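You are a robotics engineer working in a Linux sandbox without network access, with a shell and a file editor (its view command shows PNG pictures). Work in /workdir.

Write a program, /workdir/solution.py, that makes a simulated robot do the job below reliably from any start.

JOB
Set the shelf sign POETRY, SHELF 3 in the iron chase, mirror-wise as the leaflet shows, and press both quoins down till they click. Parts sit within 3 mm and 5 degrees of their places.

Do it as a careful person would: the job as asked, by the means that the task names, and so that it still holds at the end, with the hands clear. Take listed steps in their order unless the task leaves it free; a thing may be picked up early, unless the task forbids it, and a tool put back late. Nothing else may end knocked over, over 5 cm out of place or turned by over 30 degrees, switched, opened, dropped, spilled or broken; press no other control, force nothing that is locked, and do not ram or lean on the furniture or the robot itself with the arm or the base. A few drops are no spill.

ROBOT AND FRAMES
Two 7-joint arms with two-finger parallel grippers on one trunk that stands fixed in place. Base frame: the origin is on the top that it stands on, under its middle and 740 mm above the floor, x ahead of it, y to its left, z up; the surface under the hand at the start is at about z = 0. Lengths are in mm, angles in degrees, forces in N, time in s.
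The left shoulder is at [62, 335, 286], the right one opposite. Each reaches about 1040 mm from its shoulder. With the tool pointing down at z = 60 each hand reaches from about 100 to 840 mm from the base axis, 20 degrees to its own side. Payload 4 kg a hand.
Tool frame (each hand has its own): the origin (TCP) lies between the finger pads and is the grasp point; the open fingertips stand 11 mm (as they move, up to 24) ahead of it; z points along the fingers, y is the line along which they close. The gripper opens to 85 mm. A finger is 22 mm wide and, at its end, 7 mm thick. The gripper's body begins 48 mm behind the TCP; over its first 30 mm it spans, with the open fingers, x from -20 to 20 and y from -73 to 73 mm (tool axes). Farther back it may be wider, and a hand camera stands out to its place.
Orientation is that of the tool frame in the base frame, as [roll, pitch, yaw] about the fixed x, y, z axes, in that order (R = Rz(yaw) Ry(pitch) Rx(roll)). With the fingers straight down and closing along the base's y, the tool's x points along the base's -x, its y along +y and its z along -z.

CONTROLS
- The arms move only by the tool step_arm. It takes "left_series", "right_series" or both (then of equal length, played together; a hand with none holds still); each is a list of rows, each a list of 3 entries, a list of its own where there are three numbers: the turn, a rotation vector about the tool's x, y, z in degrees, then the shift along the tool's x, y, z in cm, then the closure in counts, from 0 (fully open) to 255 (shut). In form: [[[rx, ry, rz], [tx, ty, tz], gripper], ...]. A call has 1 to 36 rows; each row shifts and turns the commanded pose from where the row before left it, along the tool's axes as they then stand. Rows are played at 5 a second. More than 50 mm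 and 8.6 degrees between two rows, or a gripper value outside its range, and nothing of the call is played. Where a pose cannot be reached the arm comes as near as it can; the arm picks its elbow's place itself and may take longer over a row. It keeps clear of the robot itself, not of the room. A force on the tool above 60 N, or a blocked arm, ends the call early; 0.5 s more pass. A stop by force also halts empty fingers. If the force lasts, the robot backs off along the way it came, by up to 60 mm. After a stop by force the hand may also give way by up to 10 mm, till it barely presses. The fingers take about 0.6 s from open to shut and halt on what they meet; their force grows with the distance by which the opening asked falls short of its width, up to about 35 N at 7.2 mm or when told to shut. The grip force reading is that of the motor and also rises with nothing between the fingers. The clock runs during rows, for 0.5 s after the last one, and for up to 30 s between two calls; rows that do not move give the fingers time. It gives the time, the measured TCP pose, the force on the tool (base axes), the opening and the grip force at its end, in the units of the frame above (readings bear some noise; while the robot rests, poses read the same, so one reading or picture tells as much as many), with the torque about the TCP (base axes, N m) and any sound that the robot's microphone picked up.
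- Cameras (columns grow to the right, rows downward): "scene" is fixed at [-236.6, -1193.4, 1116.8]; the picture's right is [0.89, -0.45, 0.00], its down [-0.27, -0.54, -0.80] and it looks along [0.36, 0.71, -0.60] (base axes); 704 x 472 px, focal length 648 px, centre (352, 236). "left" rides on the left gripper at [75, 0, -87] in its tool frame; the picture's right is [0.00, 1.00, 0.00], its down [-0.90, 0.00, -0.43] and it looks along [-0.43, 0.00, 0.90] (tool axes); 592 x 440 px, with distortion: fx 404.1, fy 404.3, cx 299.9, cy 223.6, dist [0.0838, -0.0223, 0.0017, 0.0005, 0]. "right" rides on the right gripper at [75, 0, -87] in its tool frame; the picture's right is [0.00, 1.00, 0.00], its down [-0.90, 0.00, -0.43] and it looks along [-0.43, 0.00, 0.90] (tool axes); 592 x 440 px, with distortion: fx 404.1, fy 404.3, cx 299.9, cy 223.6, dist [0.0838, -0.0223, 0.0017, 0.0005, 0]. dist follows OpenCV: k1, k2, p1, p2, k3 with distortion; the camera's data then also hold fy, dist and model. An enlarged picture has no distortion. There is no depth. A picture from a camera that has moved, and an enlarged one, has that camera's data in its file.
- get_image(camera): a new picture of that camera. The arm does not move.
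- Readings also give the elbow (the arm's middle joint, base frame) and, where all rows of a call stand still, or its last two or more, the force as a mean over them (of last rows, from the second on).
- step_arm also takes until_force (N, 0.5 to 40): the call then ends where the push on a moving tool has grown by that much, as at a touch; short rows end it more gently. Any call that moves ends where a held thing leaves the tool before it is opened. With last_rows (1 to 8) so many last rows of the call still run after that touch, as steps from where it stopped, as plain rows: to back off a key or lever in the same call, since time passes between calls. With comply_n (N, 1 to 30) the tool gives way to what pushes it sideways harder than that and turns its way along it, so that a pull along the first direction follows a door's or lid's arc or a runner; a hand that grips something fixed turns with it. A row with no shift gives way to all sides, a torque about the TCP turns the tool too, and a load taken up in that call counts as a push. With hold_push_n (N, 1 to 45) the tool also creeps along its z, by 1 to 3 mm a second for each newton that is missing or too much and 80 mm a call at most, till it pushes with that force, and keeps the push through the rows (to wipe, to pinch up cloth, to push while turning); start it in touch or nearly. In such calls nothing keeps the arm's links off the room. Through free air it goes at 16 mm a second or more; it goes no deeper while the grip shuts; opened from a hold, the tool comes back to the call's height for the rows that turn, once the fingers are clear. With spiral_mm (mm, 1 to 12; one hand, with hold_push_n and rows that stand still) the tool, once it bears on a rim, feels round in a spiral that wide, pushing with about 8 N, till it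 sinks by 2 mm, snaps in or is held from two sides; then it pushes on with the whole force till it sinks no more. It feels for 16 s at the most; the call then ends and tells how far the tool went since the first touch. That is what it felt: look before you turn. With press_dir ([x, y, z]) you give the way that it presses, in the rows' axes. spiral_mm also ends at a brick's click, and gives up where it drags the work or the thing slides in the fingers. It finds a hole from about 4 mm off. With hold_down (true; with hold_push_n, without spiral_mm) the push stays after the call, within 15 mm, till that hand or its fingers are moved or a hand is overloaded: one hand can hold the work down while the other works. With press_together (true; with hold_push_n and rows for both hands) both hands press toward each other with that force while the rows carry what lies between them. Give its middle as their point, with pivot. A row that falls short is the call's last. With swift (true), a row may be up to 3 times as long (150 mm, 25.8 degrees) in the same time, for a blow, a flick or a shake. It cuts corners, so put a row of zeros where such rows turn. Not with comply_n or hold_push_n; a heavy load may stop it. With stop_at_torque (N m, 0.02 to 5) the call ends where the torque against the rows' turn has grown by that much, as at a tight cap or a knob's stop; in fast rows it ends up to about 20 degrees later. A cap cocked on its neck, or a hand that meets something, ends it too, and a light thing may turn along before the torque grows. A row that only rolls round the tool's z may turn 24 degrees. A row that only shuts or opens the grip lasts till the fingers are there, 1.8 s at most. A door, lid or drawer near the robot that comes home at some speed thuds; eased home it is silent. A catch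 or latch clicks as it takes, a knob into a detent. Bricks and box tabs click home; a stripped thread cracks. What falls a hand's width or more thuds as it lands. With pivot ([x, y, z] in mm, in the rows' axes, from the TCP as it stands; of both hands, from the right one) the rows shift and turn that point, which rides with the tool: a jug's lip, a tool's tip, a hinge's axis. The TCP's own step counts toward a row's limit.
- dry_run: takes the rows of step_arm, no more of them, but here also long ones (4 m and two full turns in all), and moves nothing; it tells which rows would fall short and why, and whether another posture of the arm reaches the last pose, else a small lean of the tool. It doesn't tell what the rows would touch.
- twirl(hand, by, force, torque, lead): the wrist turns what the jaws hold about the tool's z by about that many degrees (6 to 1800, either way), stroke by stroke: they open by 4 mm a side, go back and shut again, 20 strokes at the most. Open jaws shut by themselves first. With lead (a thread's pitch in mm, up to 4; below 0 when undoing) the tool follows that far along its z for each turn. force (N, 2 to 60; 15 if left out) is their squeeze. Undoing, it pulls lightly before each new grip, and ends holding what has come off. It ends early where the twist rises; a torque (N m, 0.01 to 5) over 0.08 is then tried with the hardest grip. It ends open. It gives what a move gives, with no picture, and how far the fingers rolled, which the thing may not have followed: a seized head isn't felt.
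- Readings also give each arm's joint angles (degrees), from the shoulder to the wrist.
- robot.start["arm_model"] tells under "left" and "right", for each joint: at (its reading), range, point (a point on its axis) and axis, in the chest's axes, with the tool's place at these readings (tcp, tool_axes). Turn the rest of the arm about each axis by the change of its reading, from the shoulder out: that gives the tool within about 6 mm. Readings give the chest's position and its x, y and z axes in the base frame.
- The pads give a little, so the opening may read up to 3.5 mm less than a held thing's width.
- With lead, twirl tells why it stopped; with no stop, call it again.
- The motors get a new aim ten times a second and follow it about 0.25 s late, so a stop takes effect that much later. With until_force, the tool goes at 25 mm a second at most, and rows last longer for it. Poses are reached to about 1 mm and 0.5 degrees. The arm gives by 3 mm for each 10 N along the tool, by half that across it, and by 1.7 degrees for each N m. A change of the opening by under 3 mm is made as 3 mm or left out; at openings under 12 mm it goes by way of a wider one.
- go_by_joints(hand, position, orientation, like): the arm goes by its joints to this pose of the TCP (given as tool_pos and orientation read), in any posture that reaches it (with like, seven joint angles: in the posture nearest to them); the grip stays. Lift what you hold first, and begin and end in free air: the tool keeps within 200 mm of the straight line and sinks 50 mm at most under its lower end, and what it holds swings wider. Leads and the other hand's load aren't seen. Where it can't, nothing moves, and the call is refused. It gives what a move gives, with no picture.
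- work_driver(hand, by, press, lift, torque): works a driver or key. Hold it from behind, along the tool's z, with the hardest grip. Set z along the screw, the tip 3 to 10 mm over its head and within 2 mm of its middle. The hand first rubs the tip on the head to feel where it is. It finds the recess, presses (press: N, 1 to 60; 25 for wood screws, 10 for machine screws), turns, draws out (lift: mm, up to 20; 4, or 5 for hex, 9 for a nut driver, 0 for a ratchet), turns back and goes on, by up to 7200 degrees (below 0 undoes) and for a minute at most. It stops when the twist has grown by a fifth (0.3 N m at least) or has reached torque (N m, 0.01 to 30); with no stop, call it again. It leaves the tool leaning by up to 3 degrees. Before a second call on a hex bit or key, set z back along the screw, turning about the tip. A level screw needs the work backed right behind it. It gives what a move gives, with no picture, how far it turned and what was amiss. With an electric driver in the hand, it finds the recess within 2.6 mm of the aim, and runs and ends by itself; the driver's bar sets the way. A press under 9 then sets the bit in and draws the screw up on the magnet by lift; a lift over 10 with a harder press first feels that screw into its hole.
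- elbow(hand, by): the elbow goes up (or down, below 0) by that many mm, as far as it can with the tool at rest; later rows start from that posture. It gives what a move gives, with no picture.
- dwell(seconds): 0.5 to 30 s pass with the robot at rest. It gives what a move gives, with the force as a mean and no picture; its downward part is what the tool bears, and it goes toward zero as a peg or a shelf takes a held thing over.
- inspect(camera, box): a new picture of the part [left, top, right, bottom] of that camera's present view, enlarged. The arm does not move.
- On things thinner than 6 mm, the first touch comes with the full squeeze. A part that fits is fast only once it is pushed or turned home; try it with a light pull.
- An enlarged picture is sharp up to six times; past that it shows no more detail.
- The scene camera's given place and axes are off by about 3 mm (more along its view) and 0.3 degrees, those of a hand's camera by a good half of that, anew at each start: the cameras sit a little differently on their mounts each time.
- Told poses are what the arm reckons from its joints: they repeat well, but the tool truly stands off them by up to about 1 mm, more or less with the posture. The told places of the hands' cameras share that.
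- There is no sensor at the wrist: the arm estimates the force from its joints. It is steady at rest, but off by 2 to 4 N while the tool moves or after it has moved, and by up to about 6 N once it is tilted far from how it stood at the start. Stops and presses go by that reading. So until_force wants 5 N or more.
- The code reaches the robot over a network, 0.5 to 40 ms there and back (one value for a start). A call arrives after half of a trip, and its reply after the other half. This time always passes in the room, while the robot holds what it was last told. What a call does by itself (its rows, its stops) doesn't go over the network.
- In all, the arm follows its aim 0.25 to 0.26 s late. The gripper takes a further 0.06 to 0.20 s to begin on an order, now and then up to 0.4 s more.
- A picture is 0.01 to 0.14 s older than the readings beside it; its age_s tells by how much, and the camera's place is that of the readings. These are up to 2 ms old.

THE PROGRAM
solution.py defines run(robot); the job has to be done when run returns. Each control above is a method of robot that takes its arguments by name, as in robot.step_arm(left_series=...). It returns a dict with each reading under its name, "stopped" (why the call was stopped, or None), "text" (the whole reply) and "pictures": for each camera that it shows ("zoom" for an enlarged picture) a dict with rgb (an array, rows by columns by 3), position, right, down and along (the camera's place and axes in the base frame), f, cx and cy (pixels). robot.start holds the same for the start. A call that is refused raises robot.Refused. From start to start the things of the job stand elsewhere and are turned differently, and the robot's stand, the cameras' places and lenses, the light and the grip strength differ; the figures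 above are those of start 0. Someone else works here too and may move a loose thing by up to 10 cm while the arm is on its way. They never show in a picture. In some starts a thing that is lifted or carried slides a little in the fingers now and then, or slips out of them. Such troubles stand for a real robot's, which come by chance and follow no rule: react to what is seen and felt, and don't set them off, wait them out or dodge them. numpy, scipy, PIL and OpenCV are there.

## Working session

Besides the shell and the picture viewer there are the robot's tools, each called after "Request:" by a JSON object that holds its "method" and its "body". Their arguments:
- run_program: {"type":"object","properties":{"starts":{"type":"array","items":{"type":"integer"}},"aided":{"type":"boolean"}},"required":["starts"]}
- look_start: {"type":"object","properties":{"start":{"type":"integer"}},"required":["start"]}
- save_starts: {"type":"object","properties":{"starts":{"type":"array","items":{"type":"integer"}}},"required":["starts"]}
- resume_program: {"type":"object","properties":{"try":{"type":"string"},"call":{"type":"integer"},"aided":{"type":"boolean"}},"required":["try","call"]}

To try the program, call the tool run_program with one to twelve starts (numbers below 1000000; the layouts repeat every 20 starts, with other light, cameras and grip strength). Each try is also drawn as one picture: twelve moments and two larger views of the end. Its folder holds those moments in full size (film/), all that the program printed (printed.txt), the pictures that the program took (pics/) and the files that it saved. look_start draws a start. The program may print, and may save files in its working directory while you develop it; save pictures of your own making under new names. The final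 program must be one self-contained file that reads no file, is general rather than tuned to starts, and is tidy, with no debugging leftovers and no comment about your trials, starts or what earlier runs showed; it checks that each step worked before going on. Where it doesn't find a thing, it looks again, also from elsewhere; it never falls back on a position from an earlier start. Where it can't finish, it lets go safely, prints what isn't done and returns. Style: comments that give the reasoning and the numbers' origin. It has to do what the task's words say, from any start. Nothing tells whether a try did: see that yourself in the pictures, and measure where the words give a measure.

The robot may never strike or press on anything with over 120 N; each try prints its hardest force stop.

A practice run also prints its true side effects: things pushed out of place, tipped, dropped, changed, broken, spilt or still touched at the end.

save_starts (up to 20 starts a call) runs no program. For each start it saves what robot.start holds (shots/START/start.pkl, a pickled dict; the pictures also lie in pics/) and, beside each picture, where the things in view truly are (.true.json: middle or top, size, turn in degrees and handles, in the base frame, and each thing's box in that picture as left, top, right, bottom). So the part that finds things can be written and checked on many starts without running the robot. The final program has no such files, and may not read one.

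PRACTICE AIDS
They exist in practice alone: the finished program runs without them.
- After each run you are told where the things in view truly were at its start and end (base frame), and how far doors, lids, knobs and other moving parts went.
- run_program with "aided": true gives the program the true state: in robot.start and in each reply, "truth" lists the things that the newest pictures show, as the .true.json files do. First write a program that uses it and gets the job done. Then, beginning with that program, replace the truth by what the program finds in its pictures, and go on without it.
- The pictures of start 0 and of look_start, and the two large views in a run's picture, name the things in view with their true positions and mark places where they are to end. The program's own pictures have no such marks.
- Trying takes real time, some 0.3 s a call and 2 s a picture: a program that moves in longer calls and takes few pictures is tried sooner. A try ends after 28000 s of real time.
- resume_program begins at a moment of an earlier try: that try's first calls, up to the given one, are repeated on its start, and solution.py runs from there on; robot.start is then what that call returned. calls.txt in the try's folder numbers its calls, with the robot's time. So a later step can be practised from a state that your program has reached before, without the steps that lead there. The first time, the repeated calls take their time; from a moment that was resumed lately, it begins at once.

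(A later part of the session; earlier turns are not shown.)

```bash
cd /workdir && ls -la src dev && wc -l src/* && cat src/10_head.py src/20_geometry.py src/30_view.py
```

```text
dev:
total 400
drwxr-xr-x  4 agent agent   4096 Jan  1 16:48 .
drwxr-xr-x 10 agent agent   4096 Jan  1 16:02 ..
drwxr-xr-x  2 agent agent   4096 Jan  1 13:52 __pycache__
-rw-r--r--  1 agent agent   3277 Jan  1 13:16 base0.py
-rw-r--r--  1 agent agent    216 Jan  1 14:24 build.py
-rw-r--r--  1 agent agent    682 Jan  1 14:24 collect.py
-rw-r--r--  1 agent agent   1748 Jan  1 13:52 colstat.py
-rw-r--r--  1 agent agent   3046 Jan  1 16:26 exp_drop.py
-rw-r--r--  1 agent agent   1577 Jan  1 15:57 exp_post.py
-rw-r--r--  1 agent agent   1482 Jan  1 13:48 fing.py
-rw-r--r--  1 agent agent 254854 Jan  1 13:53 glyphs.pkl
-rw-r--r--  1 agent agent   2775 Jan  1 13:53 glyphs.py
-rw-r--r--  1 agent agent   3219 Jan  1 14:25 lib.py
-rw-r--r--  1 agent agent   1192 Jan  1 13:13 m1.py
-rw-r--r--  1 agent agent   1104 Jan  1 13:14 m2.py
-rw-r--r--  1 agent agent   2345 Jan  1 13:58 meas.py
-rw-r--r--  1 agent agent   2927 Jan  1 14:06 meas2.py
-rw-r--r--  1 agent agent   1806 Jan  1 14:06 meas3.py
-rw-r--r--  1 agent agent    772 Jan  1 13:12 mont.py
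-rw-r--r--  1 agent agent    976 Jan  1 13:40 mosaic.py
-rwxr-xr-x  1 agent agent    290 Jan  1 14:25 par.sh
-rw-r--r--  1 agent agent    807 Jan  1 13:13 rect.py
-rw-r--r--  1 agent agent     37 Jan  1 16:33 resume.txt
drwxr-xr-x  2 agent agent   4096 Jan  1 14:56 scenes
-rw-r--r--  1 agent agent   1220 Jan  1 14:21 t1.py
-rw-r--r--  1 agent agent   1101 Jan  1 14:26 t2.py
-rw-r--r--  1 agent agent   1518 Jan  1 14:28 t3.py
-rw-r--r--  1 agent agent    897 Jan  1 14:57 t4.py
-rw-r--r--  1 agent agent    299 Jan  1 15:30 t5.py
-rw-r--r--  1 agent agent    856 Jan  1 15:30 t6.py
-rw-r--r--  1 agent agent    869 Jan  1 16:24 t_col.py
-rw-r--r--  1 agent agent   1550 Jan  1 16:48 t_fake.py
-rw-r--r--  1 agent agent   1335 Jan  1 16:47 t_hunt.py
-rw-r--r--  1 agent agent   1437 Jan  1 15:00 t_plan.py
-rw-r--r--  1 agent agent   1191 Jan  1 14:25 t_survey.py
-rw-r--r--  1 agent agent   5429 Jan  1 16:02 tail.py
-rw-r--r--  1 agent agent   1789 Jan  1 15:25 vv.py

src:
total 104
drwxr-xr-x  2 agent agent  4096 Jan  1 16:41 .
drwxr-xr-x 10 agent agent  4096 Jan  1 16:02 ..
-rw-r--r--  1 agent agent   697 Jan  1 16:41 10_head.py
-rw-r--r--  1 agent agent  2932 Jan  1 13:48 20_geometry.py
-rw-r--r--  1 agent agent  7655 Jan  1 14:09 30_view.py
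-rw-r--r--  1 agent agent  7495 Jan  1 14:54 40_things.py
-rw-r--r--  1 agent agent 18085 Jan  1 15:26 50_seeing.py
-rw-r--r--  1 agent agent 11372 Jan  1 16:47 55_hunt.py
-rw-r--r--  1 agent agent 11662 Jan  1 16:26 60_hand.py
-rw-r--r--  1 agent agent 11895 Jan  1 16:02 70_plan.py
-rw-r--r--  1 agent agent 16015 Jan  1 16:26 80_job.py
   17 src/10_head.py
   83 src/20_geometry.py
  161 src/30_view.py
  144 src/40_things.py
  348 src/50_seeing.py
  197 src/55_hunt.py
  249 src/60_hand.py
  230 src/70_plan.py
  360 src/80_job.py
 1789 total
"""Set POETRY / SHELF 3 in the iron chase, mirror-wise, and lock it with the quoins.

The hand cameras survey the table. Each part is then looked at closely, picked up,
measured in the fingers, lowered a little short of its place, slid home against the
wall and its neighbour, and checked. A part that lies the wrong way up, or where the
grip for setting can't get at it, is first rolled over or moved to a free spot.
Lengths are in mm, angles in degrees, forces in N.
"""

import itertools

import cv2
import numpy as np
from scipy.ndimage import maximum_filter1d
from scipy.optimize import differential_evolution
from scipy.spatial import ConvexHull
from scipy.spatial.transform import Rotation


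# ---------------------------------------------------------------------------
# Geometry. A frame is a 4 x 4 matrix; a box is (frame of its middle, size).
# ---------------------------------------------------------------------------

X, Y, Z = np.eye(3)


def spin(axis, degrees):
    return Rotation.from_rotvec(np.asarray(axis, float) * degrees, degrees=True).as_matrix()


def frame(place=(0, 0, 0), axes=np.eye(3)):
    result = np.eye(4)
    result[:3, :3], result[:3, 3] = axes, place
    return result


def shifted(pose, by):
    """The pose moved by a vector of the frame that it is given in."""
    return frame(by) @ pose


def carry(pose, points):
    return np.asarray(points, float) @ pose[:3, :3].T + pose[:3, 3]


def angle_between(a, b):
    return np.degrees(Rotation.from_matrix(a[:3, :3].T @ b[:3, :3]).magnitude())


def heading(vector):
    return np.degrees(np.arctan2(vector[1], vector[0]))


def wrapped(degrees):
    return (degrees + 180) % 360 - 180


def box_between(low, high):
    low, high = np.array(low, float), np.array(high, float)
    return frame((low + high) / 2), np.abs(high - low)


def moved(pose, boxes):
    return [(pose @ middle, size) for middle, size in boxes]


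def corners(box):
    return carry(box[0], np.array(list(itertools.product((-.5, .5), repeat=3))) * box[1])


def clearance(first, second, enough=40.):
    """The least gap between two sets of boxes (separating axes; < 0 is overlap)."""
    if not first or not second:
        return enough
    (pose_a, size_a), (pose_b, size_b) = (map(np.array, zip(*s)) for s in (first, second))
    apart = pose_a[:, None, :3, 3] - pose_b[None, :, :3, 3]
    radii = (np.linalg.norm(size_a, axis=1)[:, None] + np.linalg.norm(size_b, axis=1)) / 2
    i, j = np.nonzero(np.linalg.norm(apart, axis=2) - radii < enough)
    if not len(i):
        return enough
    a, b = (pose[k, :3, :3].transpose(0, 2, 1) for pose, k in ((pose_a, i), (pose_b, j)))
    axes = np.concatenate([a, b, np.cross(a[:, :, None], b[:, None]).reshape(-1, 9, 3)], 1)
    length = np.linalg.norm(axes, axis=2)
    gap = np.abs(axes @ apart[i, j, :, None])
    for own, size in ((a, size_a[i]), (b, size_b[j])):
        gap -= np.abs(axes @ own.transpose(0, 2, 1)) @ size[:, :, None] / 2
    gap = np.where(length > 1e-3, gap[..., 0] / np.maximum(length, 1e-3), -np.inf)
    return min(enough, gap.max(1).min())


def behind(boxes, eye, points, margin=0.):
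    """Which points the boxes, grown by the margin, hide from the eye."""
    hidden = np.zeros(points.shape[:-1], bool)
    for pose, size in boxes:
        start = (eye - pose[:3, 3]) @ pose[:3, :3]
        ray = (points - eye) @ pose[:3, :3] + 1e-9
        one, other = ((side * (size / 2 + margin) - start) / ray for side in (-1, 1))
        enter, leave = np.minimum(one, other).max(-1), np.maximum(one, other).min(-1)
        hidden |= (enter < leave) & (enter < 1) & (leave > 0)
    return hidden


# ---------------------------------------------------------------------------
# Pictures, and fitting a model's edges to them
# ---------------------------------------------------------------------------

EDGE_STEP = .03     # slope per pixel that scores 0.5; grain makes about a fifth of it


class View:
    """One undistorted picture, with the camera's place and what blocks its sight."""

    def __init__(self, picture, eye, blockers=()):
        self.eye, self.blockers = np.array(eye, float), list(blockers)
        self.axes = np.array([picture['right'], picture['down'], picture['along']], float)
        self.focal = picture['f']
        self.centre = np.array([picture['cx'], picture['cy']]) - .5
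        # Logarithms turn light and exposure into offsets, so that the two colour
        # ratios show the material and hardly the shadows. The 8 tames dark grain.
        smooth = cv2.GaussianBlur(np.asarray(picture['rgb'], np.float32), (0, 0), .9)
        red, green, blue = cv2.split(np.log(smooth + 8))
        self.colour = cv2.merge([red - green, green - blue, green])
        # A step in the ratios counts double: shadows make steps in brightness only.
        weighted = self.colour * np.float32([2, 2, 1])
        self.slopes = [cv2.Sobel(weighted, cv2.CV_32F, 1 - k, k, scale=1 / 8) for k in (0, 1)]

    def project(self, points):
        local = (points - self.eye) @ self.axes.T
        return self.centre + self.focal * local[..., :2] / np.maximum(local[..., 2:], 1)

    def sees(self, points, blockers=(), margin=1.):
        pixels = self.project(points)
        inside = (pixels > 2) & (pixels < np.array(self.colour.shape[1::-1]) - 3)
        return inside.all(-1) & ~behind(self.blockers + list(blockers), self.eye, points, margin)

    @staticmethod
    def sample(image, pixels):
        return cv2.remap(image, pixels.astype(np.float32), None, cv2.INTER_LINEAR,
                         borderMode=cv2.BORDER_REPLICATE)

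    def colour_at(self, points):
        return self.sample(self.colour, self.project(points))

    def edge_strength(self, pixels, normals, inked):
        """0..1 for the step across the normals; an inked edge has to get lighter."""
        across = sum(self.sample(slope, pixels) * normals[:, None, k, None]
                     for k, slope in enumerate(self.slopes))
        step = np.where(inked[:, None], np.maximum(across[..., 2], 0) / 2,
                        np.linalg.norm(across, axis=2))
        return step / (step + EDGE_STEP)


class Outline:
    """Points along a model's edges, each with the normals of the two faces there."""

    def __init__(self, edges, spacing, least=1):
        rows = []
        for start, end, face, other_face, inked in edges:
            start, end = np.array(start, float), np.array(end, float)
            length = np.linalg.norm(end - start)
            count = max(1 if inked else least, round(length / spacing))
            rows += [(start + (end - start) * (k + .5) / count, (end - start) / length,
                      (face, other_face), inked) for k in range(count)]
        self.points, self.along, self.faces, self.inked = map(np.array, zip(*rows))

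    def shown(self, view, pose, blockers=(), contour=False):
        """The points in sight: where they are, their normals in the picture, their ink.

        With contour, only the ink's edges and those against the background count.
        """
        points = carry(pose, self.points)
        sight = (view.eye - points) @ pose[:3, :3]
        sight /= np.linalg.norm(sight, axis=1, keepdims=True)
        facing = (self.faces @ sight[:, :, None])[..., 0] > .03
        keep = facing.any(1) & view.sees(points, blockers)
        if contour:
            keep &= self.inked | ~facing.all(1)
        points = points[keep]
        along = view.project(points + self.along[keep] @ pose[:3, :3].T) - view.project(points)
        along /= np.linalg.norm(along, axis=1, keepdims=True) + 1e-9
        return points, along[:, ::-1] * (-1, 1), self.inked[keep]

    def contour_score(self, view, pose, blockers=()):
        """How well the contour fits. Unlike inner edges it shows in any light."""
        points, normals, inked = self.shown(view, pose, blockers, contour=True)
        if len(points) < 8:
            return 0.
        return view.edge_strength(view.project(points)[:, None], normals, inked).mean()


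def ring(points, z, face=Z, inked=False):
    """The edges of a closed polygon at height z."""
    return [((*a, z), (*b, z), face, face, inked)
            for a, b in zip(points, [*points[1:], points[0]])]


def rectangle(width, length):
    return [(x * width / 2, y * length / 2) for x, y in ((-1, -1), (1, -1), (1, 1), (-1, 1))]


def solid_edges(vertices):
    """The edges of the convex solid with these corners."""
    hull = ConvexHull(vertices)
    normals = hull.equations[:, :3]
    return [(*vertices[np.intersect1d(hull.simplices[i], hull.simplices[j])],
             normals[i], normals[j], False)
            for i, neighbours in enumerate(hull.neighbors) for j in neighbours
            if i < j and normals[i] @ normals[j] < .999]


def on_table(mm, degrees):
    """The freedoms of a thing at rest: (is it a turn, axis, how far to search)."""
    return [(False, X, mm), (False, Y, mm), (True, Z, degrees)]


def fit(views, outline, pose, freedoms, blockers=(), rounds=4):
    """The pose near this one that lays the outline on edges, and its score (0..1).

    Each round reads the edge strength along every point's normal once and then
    scores a whole grid of poses by table look-up. The readings are widened to the
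    grid's pitch, so that no edge is stepped over; the next grid is a third as wide.
    """
    def nudge(amounts):
        result = pose.copy()
        for (turns, axis, _), amount in zip(freedoms, amounts):
            if turns:
                result[:3, :3] = spin(axis, amount) @ result[:3, :3]
            else:
                result[:3, 3] += axis * amount
        return result

    reach = np.array([freedom[2] for freedom in freedoms], float)
    grid = np.array(list(itertools.product(np.linspace(-1, 1, 9), repeat=len(reach))))
    score = 0.
    for _ in range(rounds):
        total, count = np.zeros(len(grid)), 0
        probes = [nudge(amounts) @ np.linalg.inv(pose) for amounts in np.diag(reach) / 10]
        for view in views:
            points, normals, inked = outline.shown(view, pose, blockers)
            if len(points) < 8:
                continue
            pixels = view.project(points)
            rates = np.array([((view.project(carry(probe, points)) - pixels) * normals).sum(1)
                              for probe in probes]) * 10
            widest = np.abs(rates).sum(0)
            pitch = np.clip(widest.max() / 60, .1, 1)
            half = int(widest.max() / pitch) + 2
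            offsets = np.arange(-half, half + 1) * pitch
            strength = view.edge_strength(pixels[:, None] + offsets[:, None] * normals[:, None],
                                          normals, inked)
            strength = maximum_filter1d(strength, 2 * int(widest.mean() / 10 / pitch) + 1)
            columns = np.rint(grid @ rates / pitch).astype(int) + half
            total += strength[np.arange(len(points)), columns].sum(1)
            count += len(points)
        if not count:
            return pose, 0.
        # The slight pull to the middle leaves alone what the edges in sight don't fix.
        best = np.argmax(total / count - .004 * (grid ** 2).sum(1) * reach[0] / freedoms[0][2])
        pose, score = nudge(grid[best] * reach), total[best] / count
        reach /= 3
    return pose, score
```

```bash
cd /workdir && cat src/40_things.py
```

```text
# ---------------------------------------------------------------------------
# The things of the job. Their sizes are measured from enlarged pictures.
# A part's own axes are the leaflet's: x along the lines, y to the far wall, z up.
# ---------------------------------------------------------------------------

# The printing faces as seen from above (so mirrored), traced in tenths of a mm about
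# the block's middle: outer edges anticlockwise, holes clockwise after the slash.
GLYPHS = {
    'P': '-48,136 -68,121 -84,90 -89,50 -81,7 -66,-18 -39,-37 -20,-42 44,-43 44,-144 89,-144 '
         '89,144 -12,144 / -29,91 -6,99 44,99 44,4 -12,4 -36,18 -43,38 -41,74',
    'O': '0,145 -27,141 -57,128 -76,110 -97,69 -107,0 -97,-69 -76,-110 -57,-128 -27,-141 0,-145 '
         '27,-141 57,-128 76,-110 97,-69 107,0 97,69 76,110 57,128 27,141 / 0,99 25,94 46,75 '
         '59,43 63,0 59,-43 46,-75 25,-94 0,-99 -25,-94 -46,-75 -59,-43 -63,0 -59,43 -46,75 '
         '-25,94',
    'E': '-72,144 -72,99 38,99 38,25 -65,25 -65,-22 38,-22 38,-100 -78,-100 -78,-144 78,-144 '
         '78,144',
    'T': '-90,144 -90,100 -22,100 -22,-144 22,-144 22,100 90,100 90,144',
    'R': '-42,139 -67,122 -80,102 -87,48 -79,14 -65,-8 -42,-24 -96,-144 -49,-144 -1,-38 52,-38 '
         '52,-144 95,-144 95,144 -18,144 / -36,86 -13,98 52,98 52,13 -5,12 -28,18 -43,45 -43,68',
    'Y': '-99,144 -23,-25 -23,-144 23,-144 23,-25 99,144 53,144 0,26 -53,144',
    'S': '-12,145 -39,141 -64,127 -79,107 -87,76 -47,68 -38,87 -26,99 -12,104 21,101 35,92 '
         '41,79 38,55 30,44 14,35 -46,17 -69,3 -88,-24 -94,-66 -89,-96 -68,-125 -38,-140 '
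         '2,-145 45,-137 70,-122 83,-104 94,-70 54,-60 43,-82 22,-98 4,-101 -34,-96 -47,-81 '
         '-50,-55 -40,-38 -25,-28 29,-11 56,3 76,24 84,49 82,91 67,121 33,141',
    'H': '-108,144 -108,-144 -57,-144 -57,-21 57,-21 57,-144 108,-144 108,144 57,144 57,30 '
         '-57,30 -57,144',
    'L': '72,144 36,144 36,-100 -72,-100 -72,-144 72,-144',
    'F': '-75,144 -75,100 35,100 35,8 -71,8 -71,-37 35,-37 35,-144 75,-144 75,144',
    '3': '-16,145 -36,140 -56,129 -70,113 -77,95 -80,61 -75,40 -58,18 -36,4 -59,-6 -75,-22 '
         '-84,-42 -86,-76 -77,-107 -60,-128 -29,-142 11,-145 43,-136 65,-120 81,-93 86,-67 '
         '41,-60 29,-87 11,-99 -12,-100 -30,-89 -37,-72 -35,-42 -23,-28 -13,-23 24,-19 25,24 '
         '-9,28 -21,35 -30,50 -30,83 -16,97 5,101 27,89 37,65 84,68 72,107 53,129 20,144',
    'A': '-27,144 -109,-144 -66,-144 -45,-72 45,-72 66,-144 109,-144 27,144 / 0,92 33,-25 -33,-25',
    'N': '104,144 46,144 -60,-70 -60,144 -104,144 -104,-144 -46,-144 60,70 60,-144 104,-144',
}
LETTER_WIDTHS = {'P': 21.7, 'O': 25.1, 'E': 19.7, 'T': 22.2, 'R': 23.1, 'Y': 24.1, 'S': 22.4,
                 'H': 25.6, 'L': 18.3, 'F': 19.0, '3': 21.1, 'A': 26.1, 'N': 24.6}
RELIEF = 2.7            # a printing face stands this far above its block
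LEAD_IN = (1.5, 2.4)    # the bevel round a quoin's foot: inward, upward


class Kind:
    """What a part looks like, and the turns that leave it as it was."""

    def __init__(self, name, material, size):
        self.name, self.material, self.size = name, material, np.array(size, float)
        self.is_letter, self.is_quoin = name in GLYPHS, material in ('red', 'blue')
        self.vertices = corners((frame(), self.size))
        self.alike = [np.eye(3)]
        self.rests = [np.eye(3), spin(X, 90), spin(Y, 90)]
        ink = []
        if self.is_letter:
            self.vertices[:, 2] = np.minimum(self.vertices[:, 2], size[2] / 2 - RELIEF)
            self.glyph = [np.array([p.split(',') for p in line.split()], float) / 10
                          for line in GLYPHS[name].split('/')]
            ink = [edge for line in self.glyph for edge in ring(line, size[2] / 2, inked=True)]
            if name == 'O':
                self.alike.append(spin(Z, 180))
        elif self.is_quoin:
            foot, top = self.vertices[0::2], self.vertices[1::2]
            self.vertices = np.vstack([top, foot + LEAD_IN[1] * Z,
                                       foot - LEAD_IN[0] * np.sign(foot) * (X + Y)])
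            self.alike.append(spin(Z, 180))
            self.rests.append(spin(X, 180))
        else:
            self.alike += [spin(axis, 180) for axis in (Z, X, Y)]
        # Short edges get as many points as middling ones: they fix length and bevel.
        self.outline = Outline(solid_edges(self.vertices) + ink, 1.5 if ink else 5, least=8)


KINDS = {kind.name: kind for kind in [
    *(Kind(name, 'wood', (width, 34, 23)) for name, width in LETTER_WIDTHS.items()),
    Kind('quad', 'grey', (12, 34, 17)),
    Kind('word space', 'grey', (33, 34, 17)),
    Kind('long reglet', 'brown', (158.8, 14, 17)),
    Kind('short reglet', 'brown', (95.7, 14, 17)),
    Kind('blue quoin', 'blue', (43.7, 15, 20.8)),
    Kind('red quoin', 'red', (71.6, 15, 20.8))]}
LUMP = Kind('something', 'wood', (34, 34, 34))     # seen, but not recognised


class Part:
    def __init__(self, kind, pose):
        self.kind, self.pose = kind, pose
        self.examined = False       # only a close look tells bevels, and S from its reverse

    @property
    def place(self):
        return self.pose[:3, 3]

    @property
    def box(self):
        return self.pose, self.kind.size


class Fixture:
    """A large thing that stays where it is; its origin lies on the table."""

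    def __init__(self, size, edges, boxes, floor=0.):
        self.size, self.boxes, self.floor = np.array(size, float), boxes, floor
        self.outline = Outline(edges, 4, least=6)

    def covers(self, pose, points, margin=0.):
        local = carry(np.linalg.inv(pose), points)[..., :2]
        return (np.abs(local) < self.size / 2 + margin).all(-1)


def open_box(size, wall, floor, height, lugs=()):
    x, y = np.array(size) / 2
    boxes = [box_between((-x, -y, 0), (x, y, floor))]
    for side in (-1, 1):
        boxes += [box_between((side * x, -y, 0), (side * (x - wall), y, height)),
                  box_between((-x, side * y, 0), (x, side * (y - wall), height))]
    edges = solid_edges(corners(box_between((-x, -y, 0), (x, y, height))))
    edges += ring(rectangle(2 * (x - wall), 2 * (y - wall)), height)
    for middle in lugs:
        boxes.append((frame((*middle, height / 2)), np.array([8.6, 8.6, height])))
        edges += ring(np.add(rectangle(8.6, 8.6), middle), height)
    return Fixture(size, edges, boxes, floor)


RIM = 15.                                   # the top of the chase's walls and lugs
RIGHT_WALL, FAR_WALL = 94.6, 55.6           # their inner faces, from the chase's middle
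CHASE = open_box((217, 139), 13.9, 4, RIM,
                 lugs=[(-25.6, -51.3), (55.2, -51.3), (-90.3, -19.6), (-90.3, 33.2)])
TRAY = open_box((244, 155), 6, 6, 12)


def leaflet():
    """An A3 sheet that leans back by 28 degrees on an easel; the origin is on its foot."""
    lean = frame(axes=spin(Y, 28))
    sheet = carry(lean, [(0, y, z) for y, z in ((210, 297), (210, 2), (-210, 2), (-210, 297))])
    edges = [(a, b, -lean[:3, 0], -lean[:3, 0], False) for a, b in zip(sheet, sheet[1:])]
    boxes = moved(lean, [box_between((0, -211, 0), (8, 211, 300))])
    return Fixture((0, 420), edges, boxes + [box_between((10, -211, 0), (195, 211, 6))])


LEAFLET = leaflet()

# What stands on the table of the robot itself: two arm pedestals and a camera mast.
ROBOT_BOXES = [*(box_between((20, side * 290, 0), (102, side * 372, 330)) for side in (-1, 1)),
               box_between((-42, -38, 0), (36, 38, 130))]
```

```bash
cd /workdir && cat src/50_seeing.py
```

```text
# ---------------------------------------------------------------------------
# Finding the things in a picture
# ---------------------------------------------------------------------------

def table_colour(view):
    """The commonest pair of colour ratios among the brighter pixels of a wide view."""
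    pixels = view.colour.reshape(-1, 3)
    ratios = pixels[pixels[:, 2] > np.median(pixels[:, 2]) - .2, :2]
    counts, *bins = np.histogram2d(*ratios.T, bins=70, range=((-.25, .45), (-.15, .55)))
    peak = np.unravel_index(cv2.GaussianBlur(counts, (0, 0), 1.5).argmax(), counts.shape)
    near = (np.abs(ratios - [edges[k] for edges, k in zip(bins, peak)]) < .04).all(1)
    return np.median(ratios[near], axis=0)


def square_grid(middle, reach, pitch, z):
    steps = np.arange(-reach, reach + pitch / 2, pitch)
    x, y = np.meshgrid(middle[0] + steps, middle[1] + steps)
    return np.dstack([x, y, np.full_like(x, z)])


class Chart:
    """A picture laid flat at the parts' half height, its cells sorted by material."""

    HEIGHT = 10.

    def __init__(self, view, table, middle, reach, pitch):
        self.view, self.pitch = view, pitch
        self.points = square_grid(middle, reach, pitch, self.HEIGHT)
        self.valid = view.sees(self.points)
        self.inset = pitch * cv2.distanceTransform(np.pad(np.uint8(self.valid), 1),
                                                   cv2.DIST_L2, 3)[1:-1, 1:-1]
        colour = view.colour_at(self.points) - (*table, 0)
        # Lamps and shadows tint the table a little, so the table nearby is the better
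        # white point. Where there is none, tray and iron give the brightness: they are
        # 0.75 and 0.55 darker than the table.
        warm, yellow, light = colour[self.valid].T if self.valid.any() else np.zeros((3, 1))
        bare = (np.abs(warm) < .06) & (yellow > -.05) & (yellow < .1)
        if bare.mean() > .25:
            colour -= [np.median(channel[bare]) for channel in (warm, yellow, light)]
        else:
            colour[..., 2] -= np.median(light + np.select([warm > .22, yellow < -.06], [.75, .55]))
        warm, yellow, self.light = colour.transpose(2, 0, 1)
        # Against the table (red/green, green/blue): grey parts and iron are at about
        # (-.05, -.13), letter blocks (.13, .22), reglets and trays (.35, .22); the
        # limits lie halfway.
        self.taken = np.zeros_like(self.valid)
        red, blue = warm - yellow > .35, warm < -.25
        brown = (warm > .23) & ~red
        other = ~(red | blue | brown)
        grey = other & (yellow < -.06)
        wood = other & ~grey & (warm + yellow > .18)
        self.masks = {'red': red, 'blue': blue, 'brown': brown,
                      'grey': grey, 'wood': wood, 'table': other & ~grey & ~wood}

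    def silhouette(self, vertices):
        """The cells that a small convex solid covers in the picture."""
        eye = self.view.eye
        flat = eye + (vertices - eye) * ((eye[2] - self.HEIGHT) / (eye[2] - vertices[:, 2:]))
        hull = cv2.convexHull(np.int32((flat - self.points[0, 0])[:, :2] / self.pitch * 16))
        return cv2.fillConvexPoly(np.zeros(self.valid.shape, np.uint8), hull, 1, shift=4) > 0

    def tidied(self, mask, thinnest, widest_gap=0.):
        mask = np.uint8(mask)
        for operation, mm in ((cv2.MORPH_CLOSE, widest_gap), (cv2.MORPH_OPEN, thinnest)):
            size = int(mm / self.pitch) | 1
            mask = cv2.morphologyEx(mask, operation,
                                    cv2.getStructuringElement(cv2.MORPH_ELLIPSE, (size, size)))
        return mask > 0

    def blobs(self, mask, least, most, whole=True):
        """The connected patches of this many square mm; with whole, those fully in sight."""
        _, labels, stats, _ = cv2.connectedComponentsWithStats(np.uint8(mask & self.valid))
        cut = set(labels[self.inset < 3]) if whole else ()
        return [labels == k for k, area in enumerate(stats[:, 4] * self.pitch ** 2)
                if k and least < area < most and k not in cut]

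    def frame_round(self, mask):
        """The least rectangle round the cells: its frame (x is the long side) and size."""
        middle, size, angle = cv2.minAreaRect(np.float32(self.points[mask][:, :2]))
        return frame((*middle, 0), spin(Z, angle + 90 * (size[1] > size[0]))), sorted(size)[::-1]

    def is_on_the_table(self, patch):
        """False for the table's own rim, and for look-alikes on the floor or other desks."""
        distance = self.pitch * cv2.distanceTransform(np.uint8(~patch), cv2.DIST_L2, 3)
        around = (distance > 5) & (distance < 16) & self.valid
        return self.masks['table'][around].sum() > .7 * (around & ~self.taken).sum()

    def covered(self, boxes, cells, margin):
        """Which of the cells these boxes cover in the picture."""
        eye = self.view.eye
        ground = eye + (self.points[cells] - eye) * eye[2] / (eye[2] - self.HEIGHT)
        return behind(boxes, eye, ground, margin)

    def set_aside(self, boxes, margin):
        """Leave out the cells of known things."""
        self.taken[self.valid] |= self.covered(boxes, self.valid, margin)
        for mask in self.masks.values():
            mask &= ~self.taken

    def shows(self, box):
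        points = corners((box[0], box[1] + 8))
        middle, reach = self.points.mean((0, 1)), np.ptp(self.points[..., 0]) / 2
        return self.view.sees(points).all() and np.abs(points - middle)[:, :2].max() < reach


def filled(mask):
    rims, _ = cv2.findContours(np.uint8(mask), cv2.RETR_EXTERNAL, cv2.CHAIN_APPROX_SIMPLE)
    return cv2.drawContours(np.zeros(mask.shape, np.uint8), rims, -1, 1, cv2.FILLED) > 0


def find_open_boxes(charts, fixture, mask_of):
    """The poses of the chase or of the trays, from whichever chart shows them whole."""
    found = []
    for chart in charts:
        for blob in chart.blobs(mask_of(chart), 20000, 50000, whole=False):
            pose, size = chart.frame_round(blob)
            if np.abs(size - fixture.size).max() > 18 or any(
                    fixture.covers(known, pose[:3, 3]) for known in found):
                continue
            # Only the lugs tell one way round from the other.
            pose, score = max((fit([chart.view], fixture.outline, pose @ frame(axes=spin(Z, turn)),
                                   on_table(7, 3)) for turn in (0, 180)), key=lambda r: r[1])
            if score > .45:
                found.append(pose)
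    return found


def find_leaflet(charts):
    """The sheet is the large white patch beyond the parts; its near edge is its foot."""
    cells = [chart.points[blob] for chart in charts
             for blob in chart.blobs(chart.tidied(chart.masks['grey'] & (chart.light > -.4), 8),
                                     4000, np.inf, whole=False)
             if chart.points[blob][:, 0].min() > 400 and abs(chart.points[blob][:, 1].mean()) < 430]
    if not cells:
        return None
    cells = np.vstack(cells)
    foot = np.percentile(cells[:, 0], 1)
    ends = np.percentile(cells[cells[:, 0] < foot + 30, 1], (.5, 99.5))
    return fit([chart.view for chart in charts], LEAFLET.outline, frame((foot, ends.mean(), 0)),
               on_table(25, 6), rounds=5)[0]


def at_rest(kind, axes, place, floor):
    return frame((*place[:2], floor + np.abs(axes[2]) @ kind.size / 2), axes)


def laid_flat(kind, pose, floor):
    """The pose of a part that is let go at this one, and settles on its lowest face."""
    up = np.argmax(np.abs(pose[2, :3]))
    levelling, _ = Rotation.align_vectors([Z], [pose[:3, up] * np.sign(pose[2, up])])
    return at_rest(kind, levelling.as_matrix() @ pose[:3, :3], pose[:3, 3], floor)


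def tell_bevel(view, quoin):
    """The quoin's pose, from an enlarged view: only the bevel tells its foot from its top."""
    poses = [fit([view], quoin.kind.outline, quoin.pose @ frame(axes=spin(X, turn)),
                 on_table(1.5, 2))[0] for turn in (0, 180)]
    return max(poses, key=lambda pose: quoin.kind.outline.contour_score(view, pose))


def recognise_block(chart, blob, material, floor):
    """The kind and pose whose silhouette makes this blob, or None."""
    eye, flat = chart.view.eye, chart.points[blob].mean(0)
    box, (length, width) = chart.frame_round(blob)
    slender = length > 2.5 * width
    turns = heading(box[:3, 0]) + np.arange(0, 360, 90 if slender else 10)
    candidates = []
    for kind in (kind for kind in KINDS.values() if kind.material == material):
        for rest in kind.rests:
            z = at_rest(kind, rest, flat, floor)[2, 3]
            middle = eye + (flat - eye) * (eye[2] - z) / (eye[2] - flat[2])
            for turn in turns[:len(turns) // 2]:
                pose = frame(middle, spin(Z, turn) @ rest)
                covered = chart.silhouette(carry(pose, kind.vertices))
                candidates.append(((covered & blob).sum() / (covered | blob).sum(), kind, pose))
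    candidates.sort(key=lambda c: -c[0])
    results = []
    for overlap, kind, start in candidates[:8]:
        if overlap < max(.4, candidates[0][0] - .15):
            break
        for turn in (0, 180) if kind.is_quoin else (0,):
            pose = frame(start[:3, 3], spin(Z, turn) @ start[:3, :3])
            pose, _ = fit([chart.view], kind.outline, pose, on_table(5, 4 if slender else 9))
            # In a near tie, a part more likely lies on its broad face than not.
            score = kind.outline.contour_score(chart.view, pose)
            results.append((score + .04 * abs(pose[2, 2]) * (not kind.is_quoin), kind, pose))
    score, kind, pose = max(results, key=lambda r: r[0], default=(0, None, None))
    return Part(kind, pose) if score > .45 else None


def read_letter(view, point, floor):
    """The upright letter whose face is near the line of sight to the point, or None."""
    pitch, slack, top = .6, 22, floor + 23
    middle = view.eye + (point - view.eye) * (view.eye[2] - top) / (view.eye[2] - point[2])
    colour = view.colour_at(square_grid(middle, 60 * pitch, pitch, top))
    # In the red channel both the block and a tray are far lighter than the ink.
    patch = colour[..., 0] + colour[..., 2]
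    ink = np.percentile(patch[35:-35, 35:-35], 3)
    patch = np.clip(patch, ink, ink + .7).astype(np.float32)
    blur = max(.7, 1.3 * np.linalg.norm(middle - view.eye) / view.focal / pitch)
    turns = np.arange(0, 360, 6)
    turned = [cv2.warpAffine(patch, cv2.getRotationMatrix2D((60, 60), float(turn), 1), (121, 121))
              for turn in turns]
    matches = []
    for kind in (KINDS[name] for name in GLYPHS):
        half = np.int32(kind.size[:2] / 2 / pitch)
        template = np.ones(2 * half[::-1] + 1, np.float32)
        cv2.fillPoly(template, [np.int32((line / pitch + half) * 16) for line in kind.glyph], 0,
                     shift=4)
        template = cv2.GaussianBlur(template, (0, 0), blur)
        (left, low), (right, high) = 60 - half - slack, 61 + half + slack
        peaks = [cv2.minMaxLoc(cv2.matchTemplate(image[low:high, left:right], template,
                                                 cv2.TM_CCOEFF_NORMED))[1::2] for image in turned]
        # The best match in each half turn: S and H are nearly the same upside down.
        best = np.argmax([value for value, _ in peaks])
        opposite = (best + len(turns) // 2 + np.arange(-1, 2)) % len(turns)
        for k in (best, max(opposite, key=lambda k: peaks[k][0])):
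            axes = spin(Z, turns[k])
            place = middle + axes[:, :2] @ (np.subtract(peaks[k][1], slack) * pitch)
            matches.append((peaks[k][0], kind, at_rest(kind, axes, place, floor)))
    matches.sort(key=lambda m: -m[0])
    results = []
    for likeness, kind, pose in matches[:3]:
        if likeness > max(.62, matches[0][0] - .12):
            pose, _ = fit([view], kind.outline, pose, on_table(1.5, 5), rounds=3)
            results.append((likeness + 2 * kind.outline.contour_score(view, pose), kind, pose))
    return Part(*max(results, key=lambda r: r[0])[1:]) if results else None


class Scene:
    """What is known to stand where."""

    def __init__(self):
        self.chase = self.leaflet = None
        self.trays, self.loose = [], []
        self.forme = []         # the parts that are set, with poses in the chase's frame

    def floor_under(self, point):
        for fixture, pose in [(CHASE, self.chase), *((TRAY, tray) for tray in self.trays)]:
            if pose is not None and fixture.covers(pose, point):
                return fixture.floor
        return 0.

    def forme_boxes(self, but=None):
        return moved(self.chase, [part.box for part in self.forme if part is not but])

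    def tall_boxes(self):
        return ROBOT_BOXES + ([] if self.leaflet is None else moved(self.leaflet, LEAFLET.boxes))

    def obstacles(self, but=None):
        boxes = self.tall_boxes() + [part.box for part in self.loose if part is not but]
        for tray in self.trays:
            boxes += moved(tray, TRAY.boxes)
        if self.chase is not None:
            boxes += moved(self.chase, CHASE.boxes) + self.forme_boxes(but)
        return boxes

    def suspects(self, kind):
        """The parts seen only from afar that might really be of this kind."""
        kinds = [part.kind for part in self.loose + self.forme]
        return [part for part in self.loose if not part.examined and (
            part.kind is LUMP or part.kind.material == kind.material
            and kinds.count(part.kind) > max(1, [slot.kind for slot in SLOTS].count(part.kind)))]

    def find_fixtures(self, charts):
        """Find leaflet, chase and trays in wide views. One that none shows stays as it was."""
        leaflet = find_leaflet(charts)
        self.leaflet = self.leaflet if leaflet is None else leaflet
        for chart in charts:
            chart.set_aside(self.tall_boxes(), 4)
        # What is set in the chase, or lies in a tray, leaves holes in its colour.
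        for pose in find_open_boxes(charts, CHASE, lambda chart: chart.tidied(filled(
                chart.tidied(chart.masks['grey'] & (chart.light < -.25), 4)), 30)):
            self.chase = pose
        for pose in find_open_boxes(charts, TRAY, lambda chart: chart.tidied(filled(
                chart.masks['brown']), 30)):
            self.trays = [old for old in self.trays if not TRAY.covers(pose, old[:3, 3], 40)]
            self.trays.append(pose)

    def patches(self, chart):
        """The material and the cells of whatever in the chart may be a loose part."""
        chart.set_aside(self.tall_boxes(), 4)
        masks, in_chase = chart.masks, np.zeros_like(chart.valid)
        if self.chase is not None:
            chart.set_aside(self.forme_boxes(), 1.5)
            in_chase = CHASE.covers(self.chase, chart.points, 4)
        chart.taken |= in_chase
        blocks = dict(red=masks['red'], blue=masks['blue'], brown=masks['brown'].copy(),
                      grey=masks['grey'] & (chart.light > np.where(in_chase, -.25, -.7)))
        for tray in self.trays:
            chart.taken |= TRAY.covers(tray, chart.points, 4)
            blocks['brown'] &= ~TRAY.covers(tray, chart.points, 4)
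        for material, mask in blocks.items():
            for blob in chart.blobs(chart.tidied(mask, 7, 4), 170, 5000):
                yield material, blob
        # Letters may touch, so theirs are not blobs but the spots where wood is densest.
        # Ink is darker than a tray, or much darker than all that lies round it.
        dip = cv2.morphologyEx(chart.light, cv2.MORPH_BLACKHAT,
                               np.ones((int(30 / chart.pitch) | 1,) * 2))
        ink = (masks['grey'] | masks['table']) & ((chart.light < -.85) | (dip > .55)) & ~in_chase
        wood = chart.tidied(masks['wood'] | ink, 8, 5) & chart.valid
        size = int(21 / chart.pitch)
        density = cv2.GaussianBlur(cv2.blur(np.float32(wood), (size, size)), (0, 0), size / 6)
        while density.max() > .5:
            cell = np.unravel_index(density.argmax(), density.shape)
            distance = np.linalg.norm(chart.points - chart.points[cell], axis=2)
            near = wood & (distance < 24)
            whole = chart.inset[near].min() > 3
            density[distance < (20 if whole else 35)] = 0
            if whole and masks['wood'][near].mean() > .15:
                yield 'wood', near

    def update(self, charts):
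        """Drop the loose parts that are gone, and add those newly in sight."""
        def stays(part):
            views = [chart.view for chart in charts if chart.shows(part.box)]
            if not views:
                return True
            if part.kind is LUMP:
                return False
            return fit(views, part.kind.outline, part.pose, on_table(3, 4), rounds=3)[1] > .5

        def slant(sighting):
            chart, _, patch = sighting
            ray = chart.points[patch].mean(0) - chart.view.eye
            return np.hypot(*ray[:2]) / -ray[2]

        self.loose = [part for part in self.loose if stays(part)]
        unknown = []
        # A part is taken from the view that looks most steeply down on it.
        sightings = [(chart, *patch) for chart in charts for patch in self.patches(chart)]
        for chart, material, patch in sorted(sightings, key=slant):
            middle = chart.points[patch].mean(0)
            floor = self.floor_under(middle)
            known = chart.covered([part.box for part in self.loose], patch, 4)
            if known.mean() > .6 or not (floor or chart.is_on_the_table(patch)):
                continue
            part = (read_letter(chart.view, middle, floor) if material == 'wood'
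                    else recognise_block(chart, patch, material, floor))
            if part is None:
                unknown.append(Part(LUMP, at_rest(LUMP, np.eye(3), middle, floor)))
            elif clearance([part.box], [other.box for other in self.loose]) > -4:
                self.loose.append(part)
        for lump in unknown:
            if clearance([lump.box], [other.box for other in self.loose]) > -12:
                self.loose.append(lump)
```

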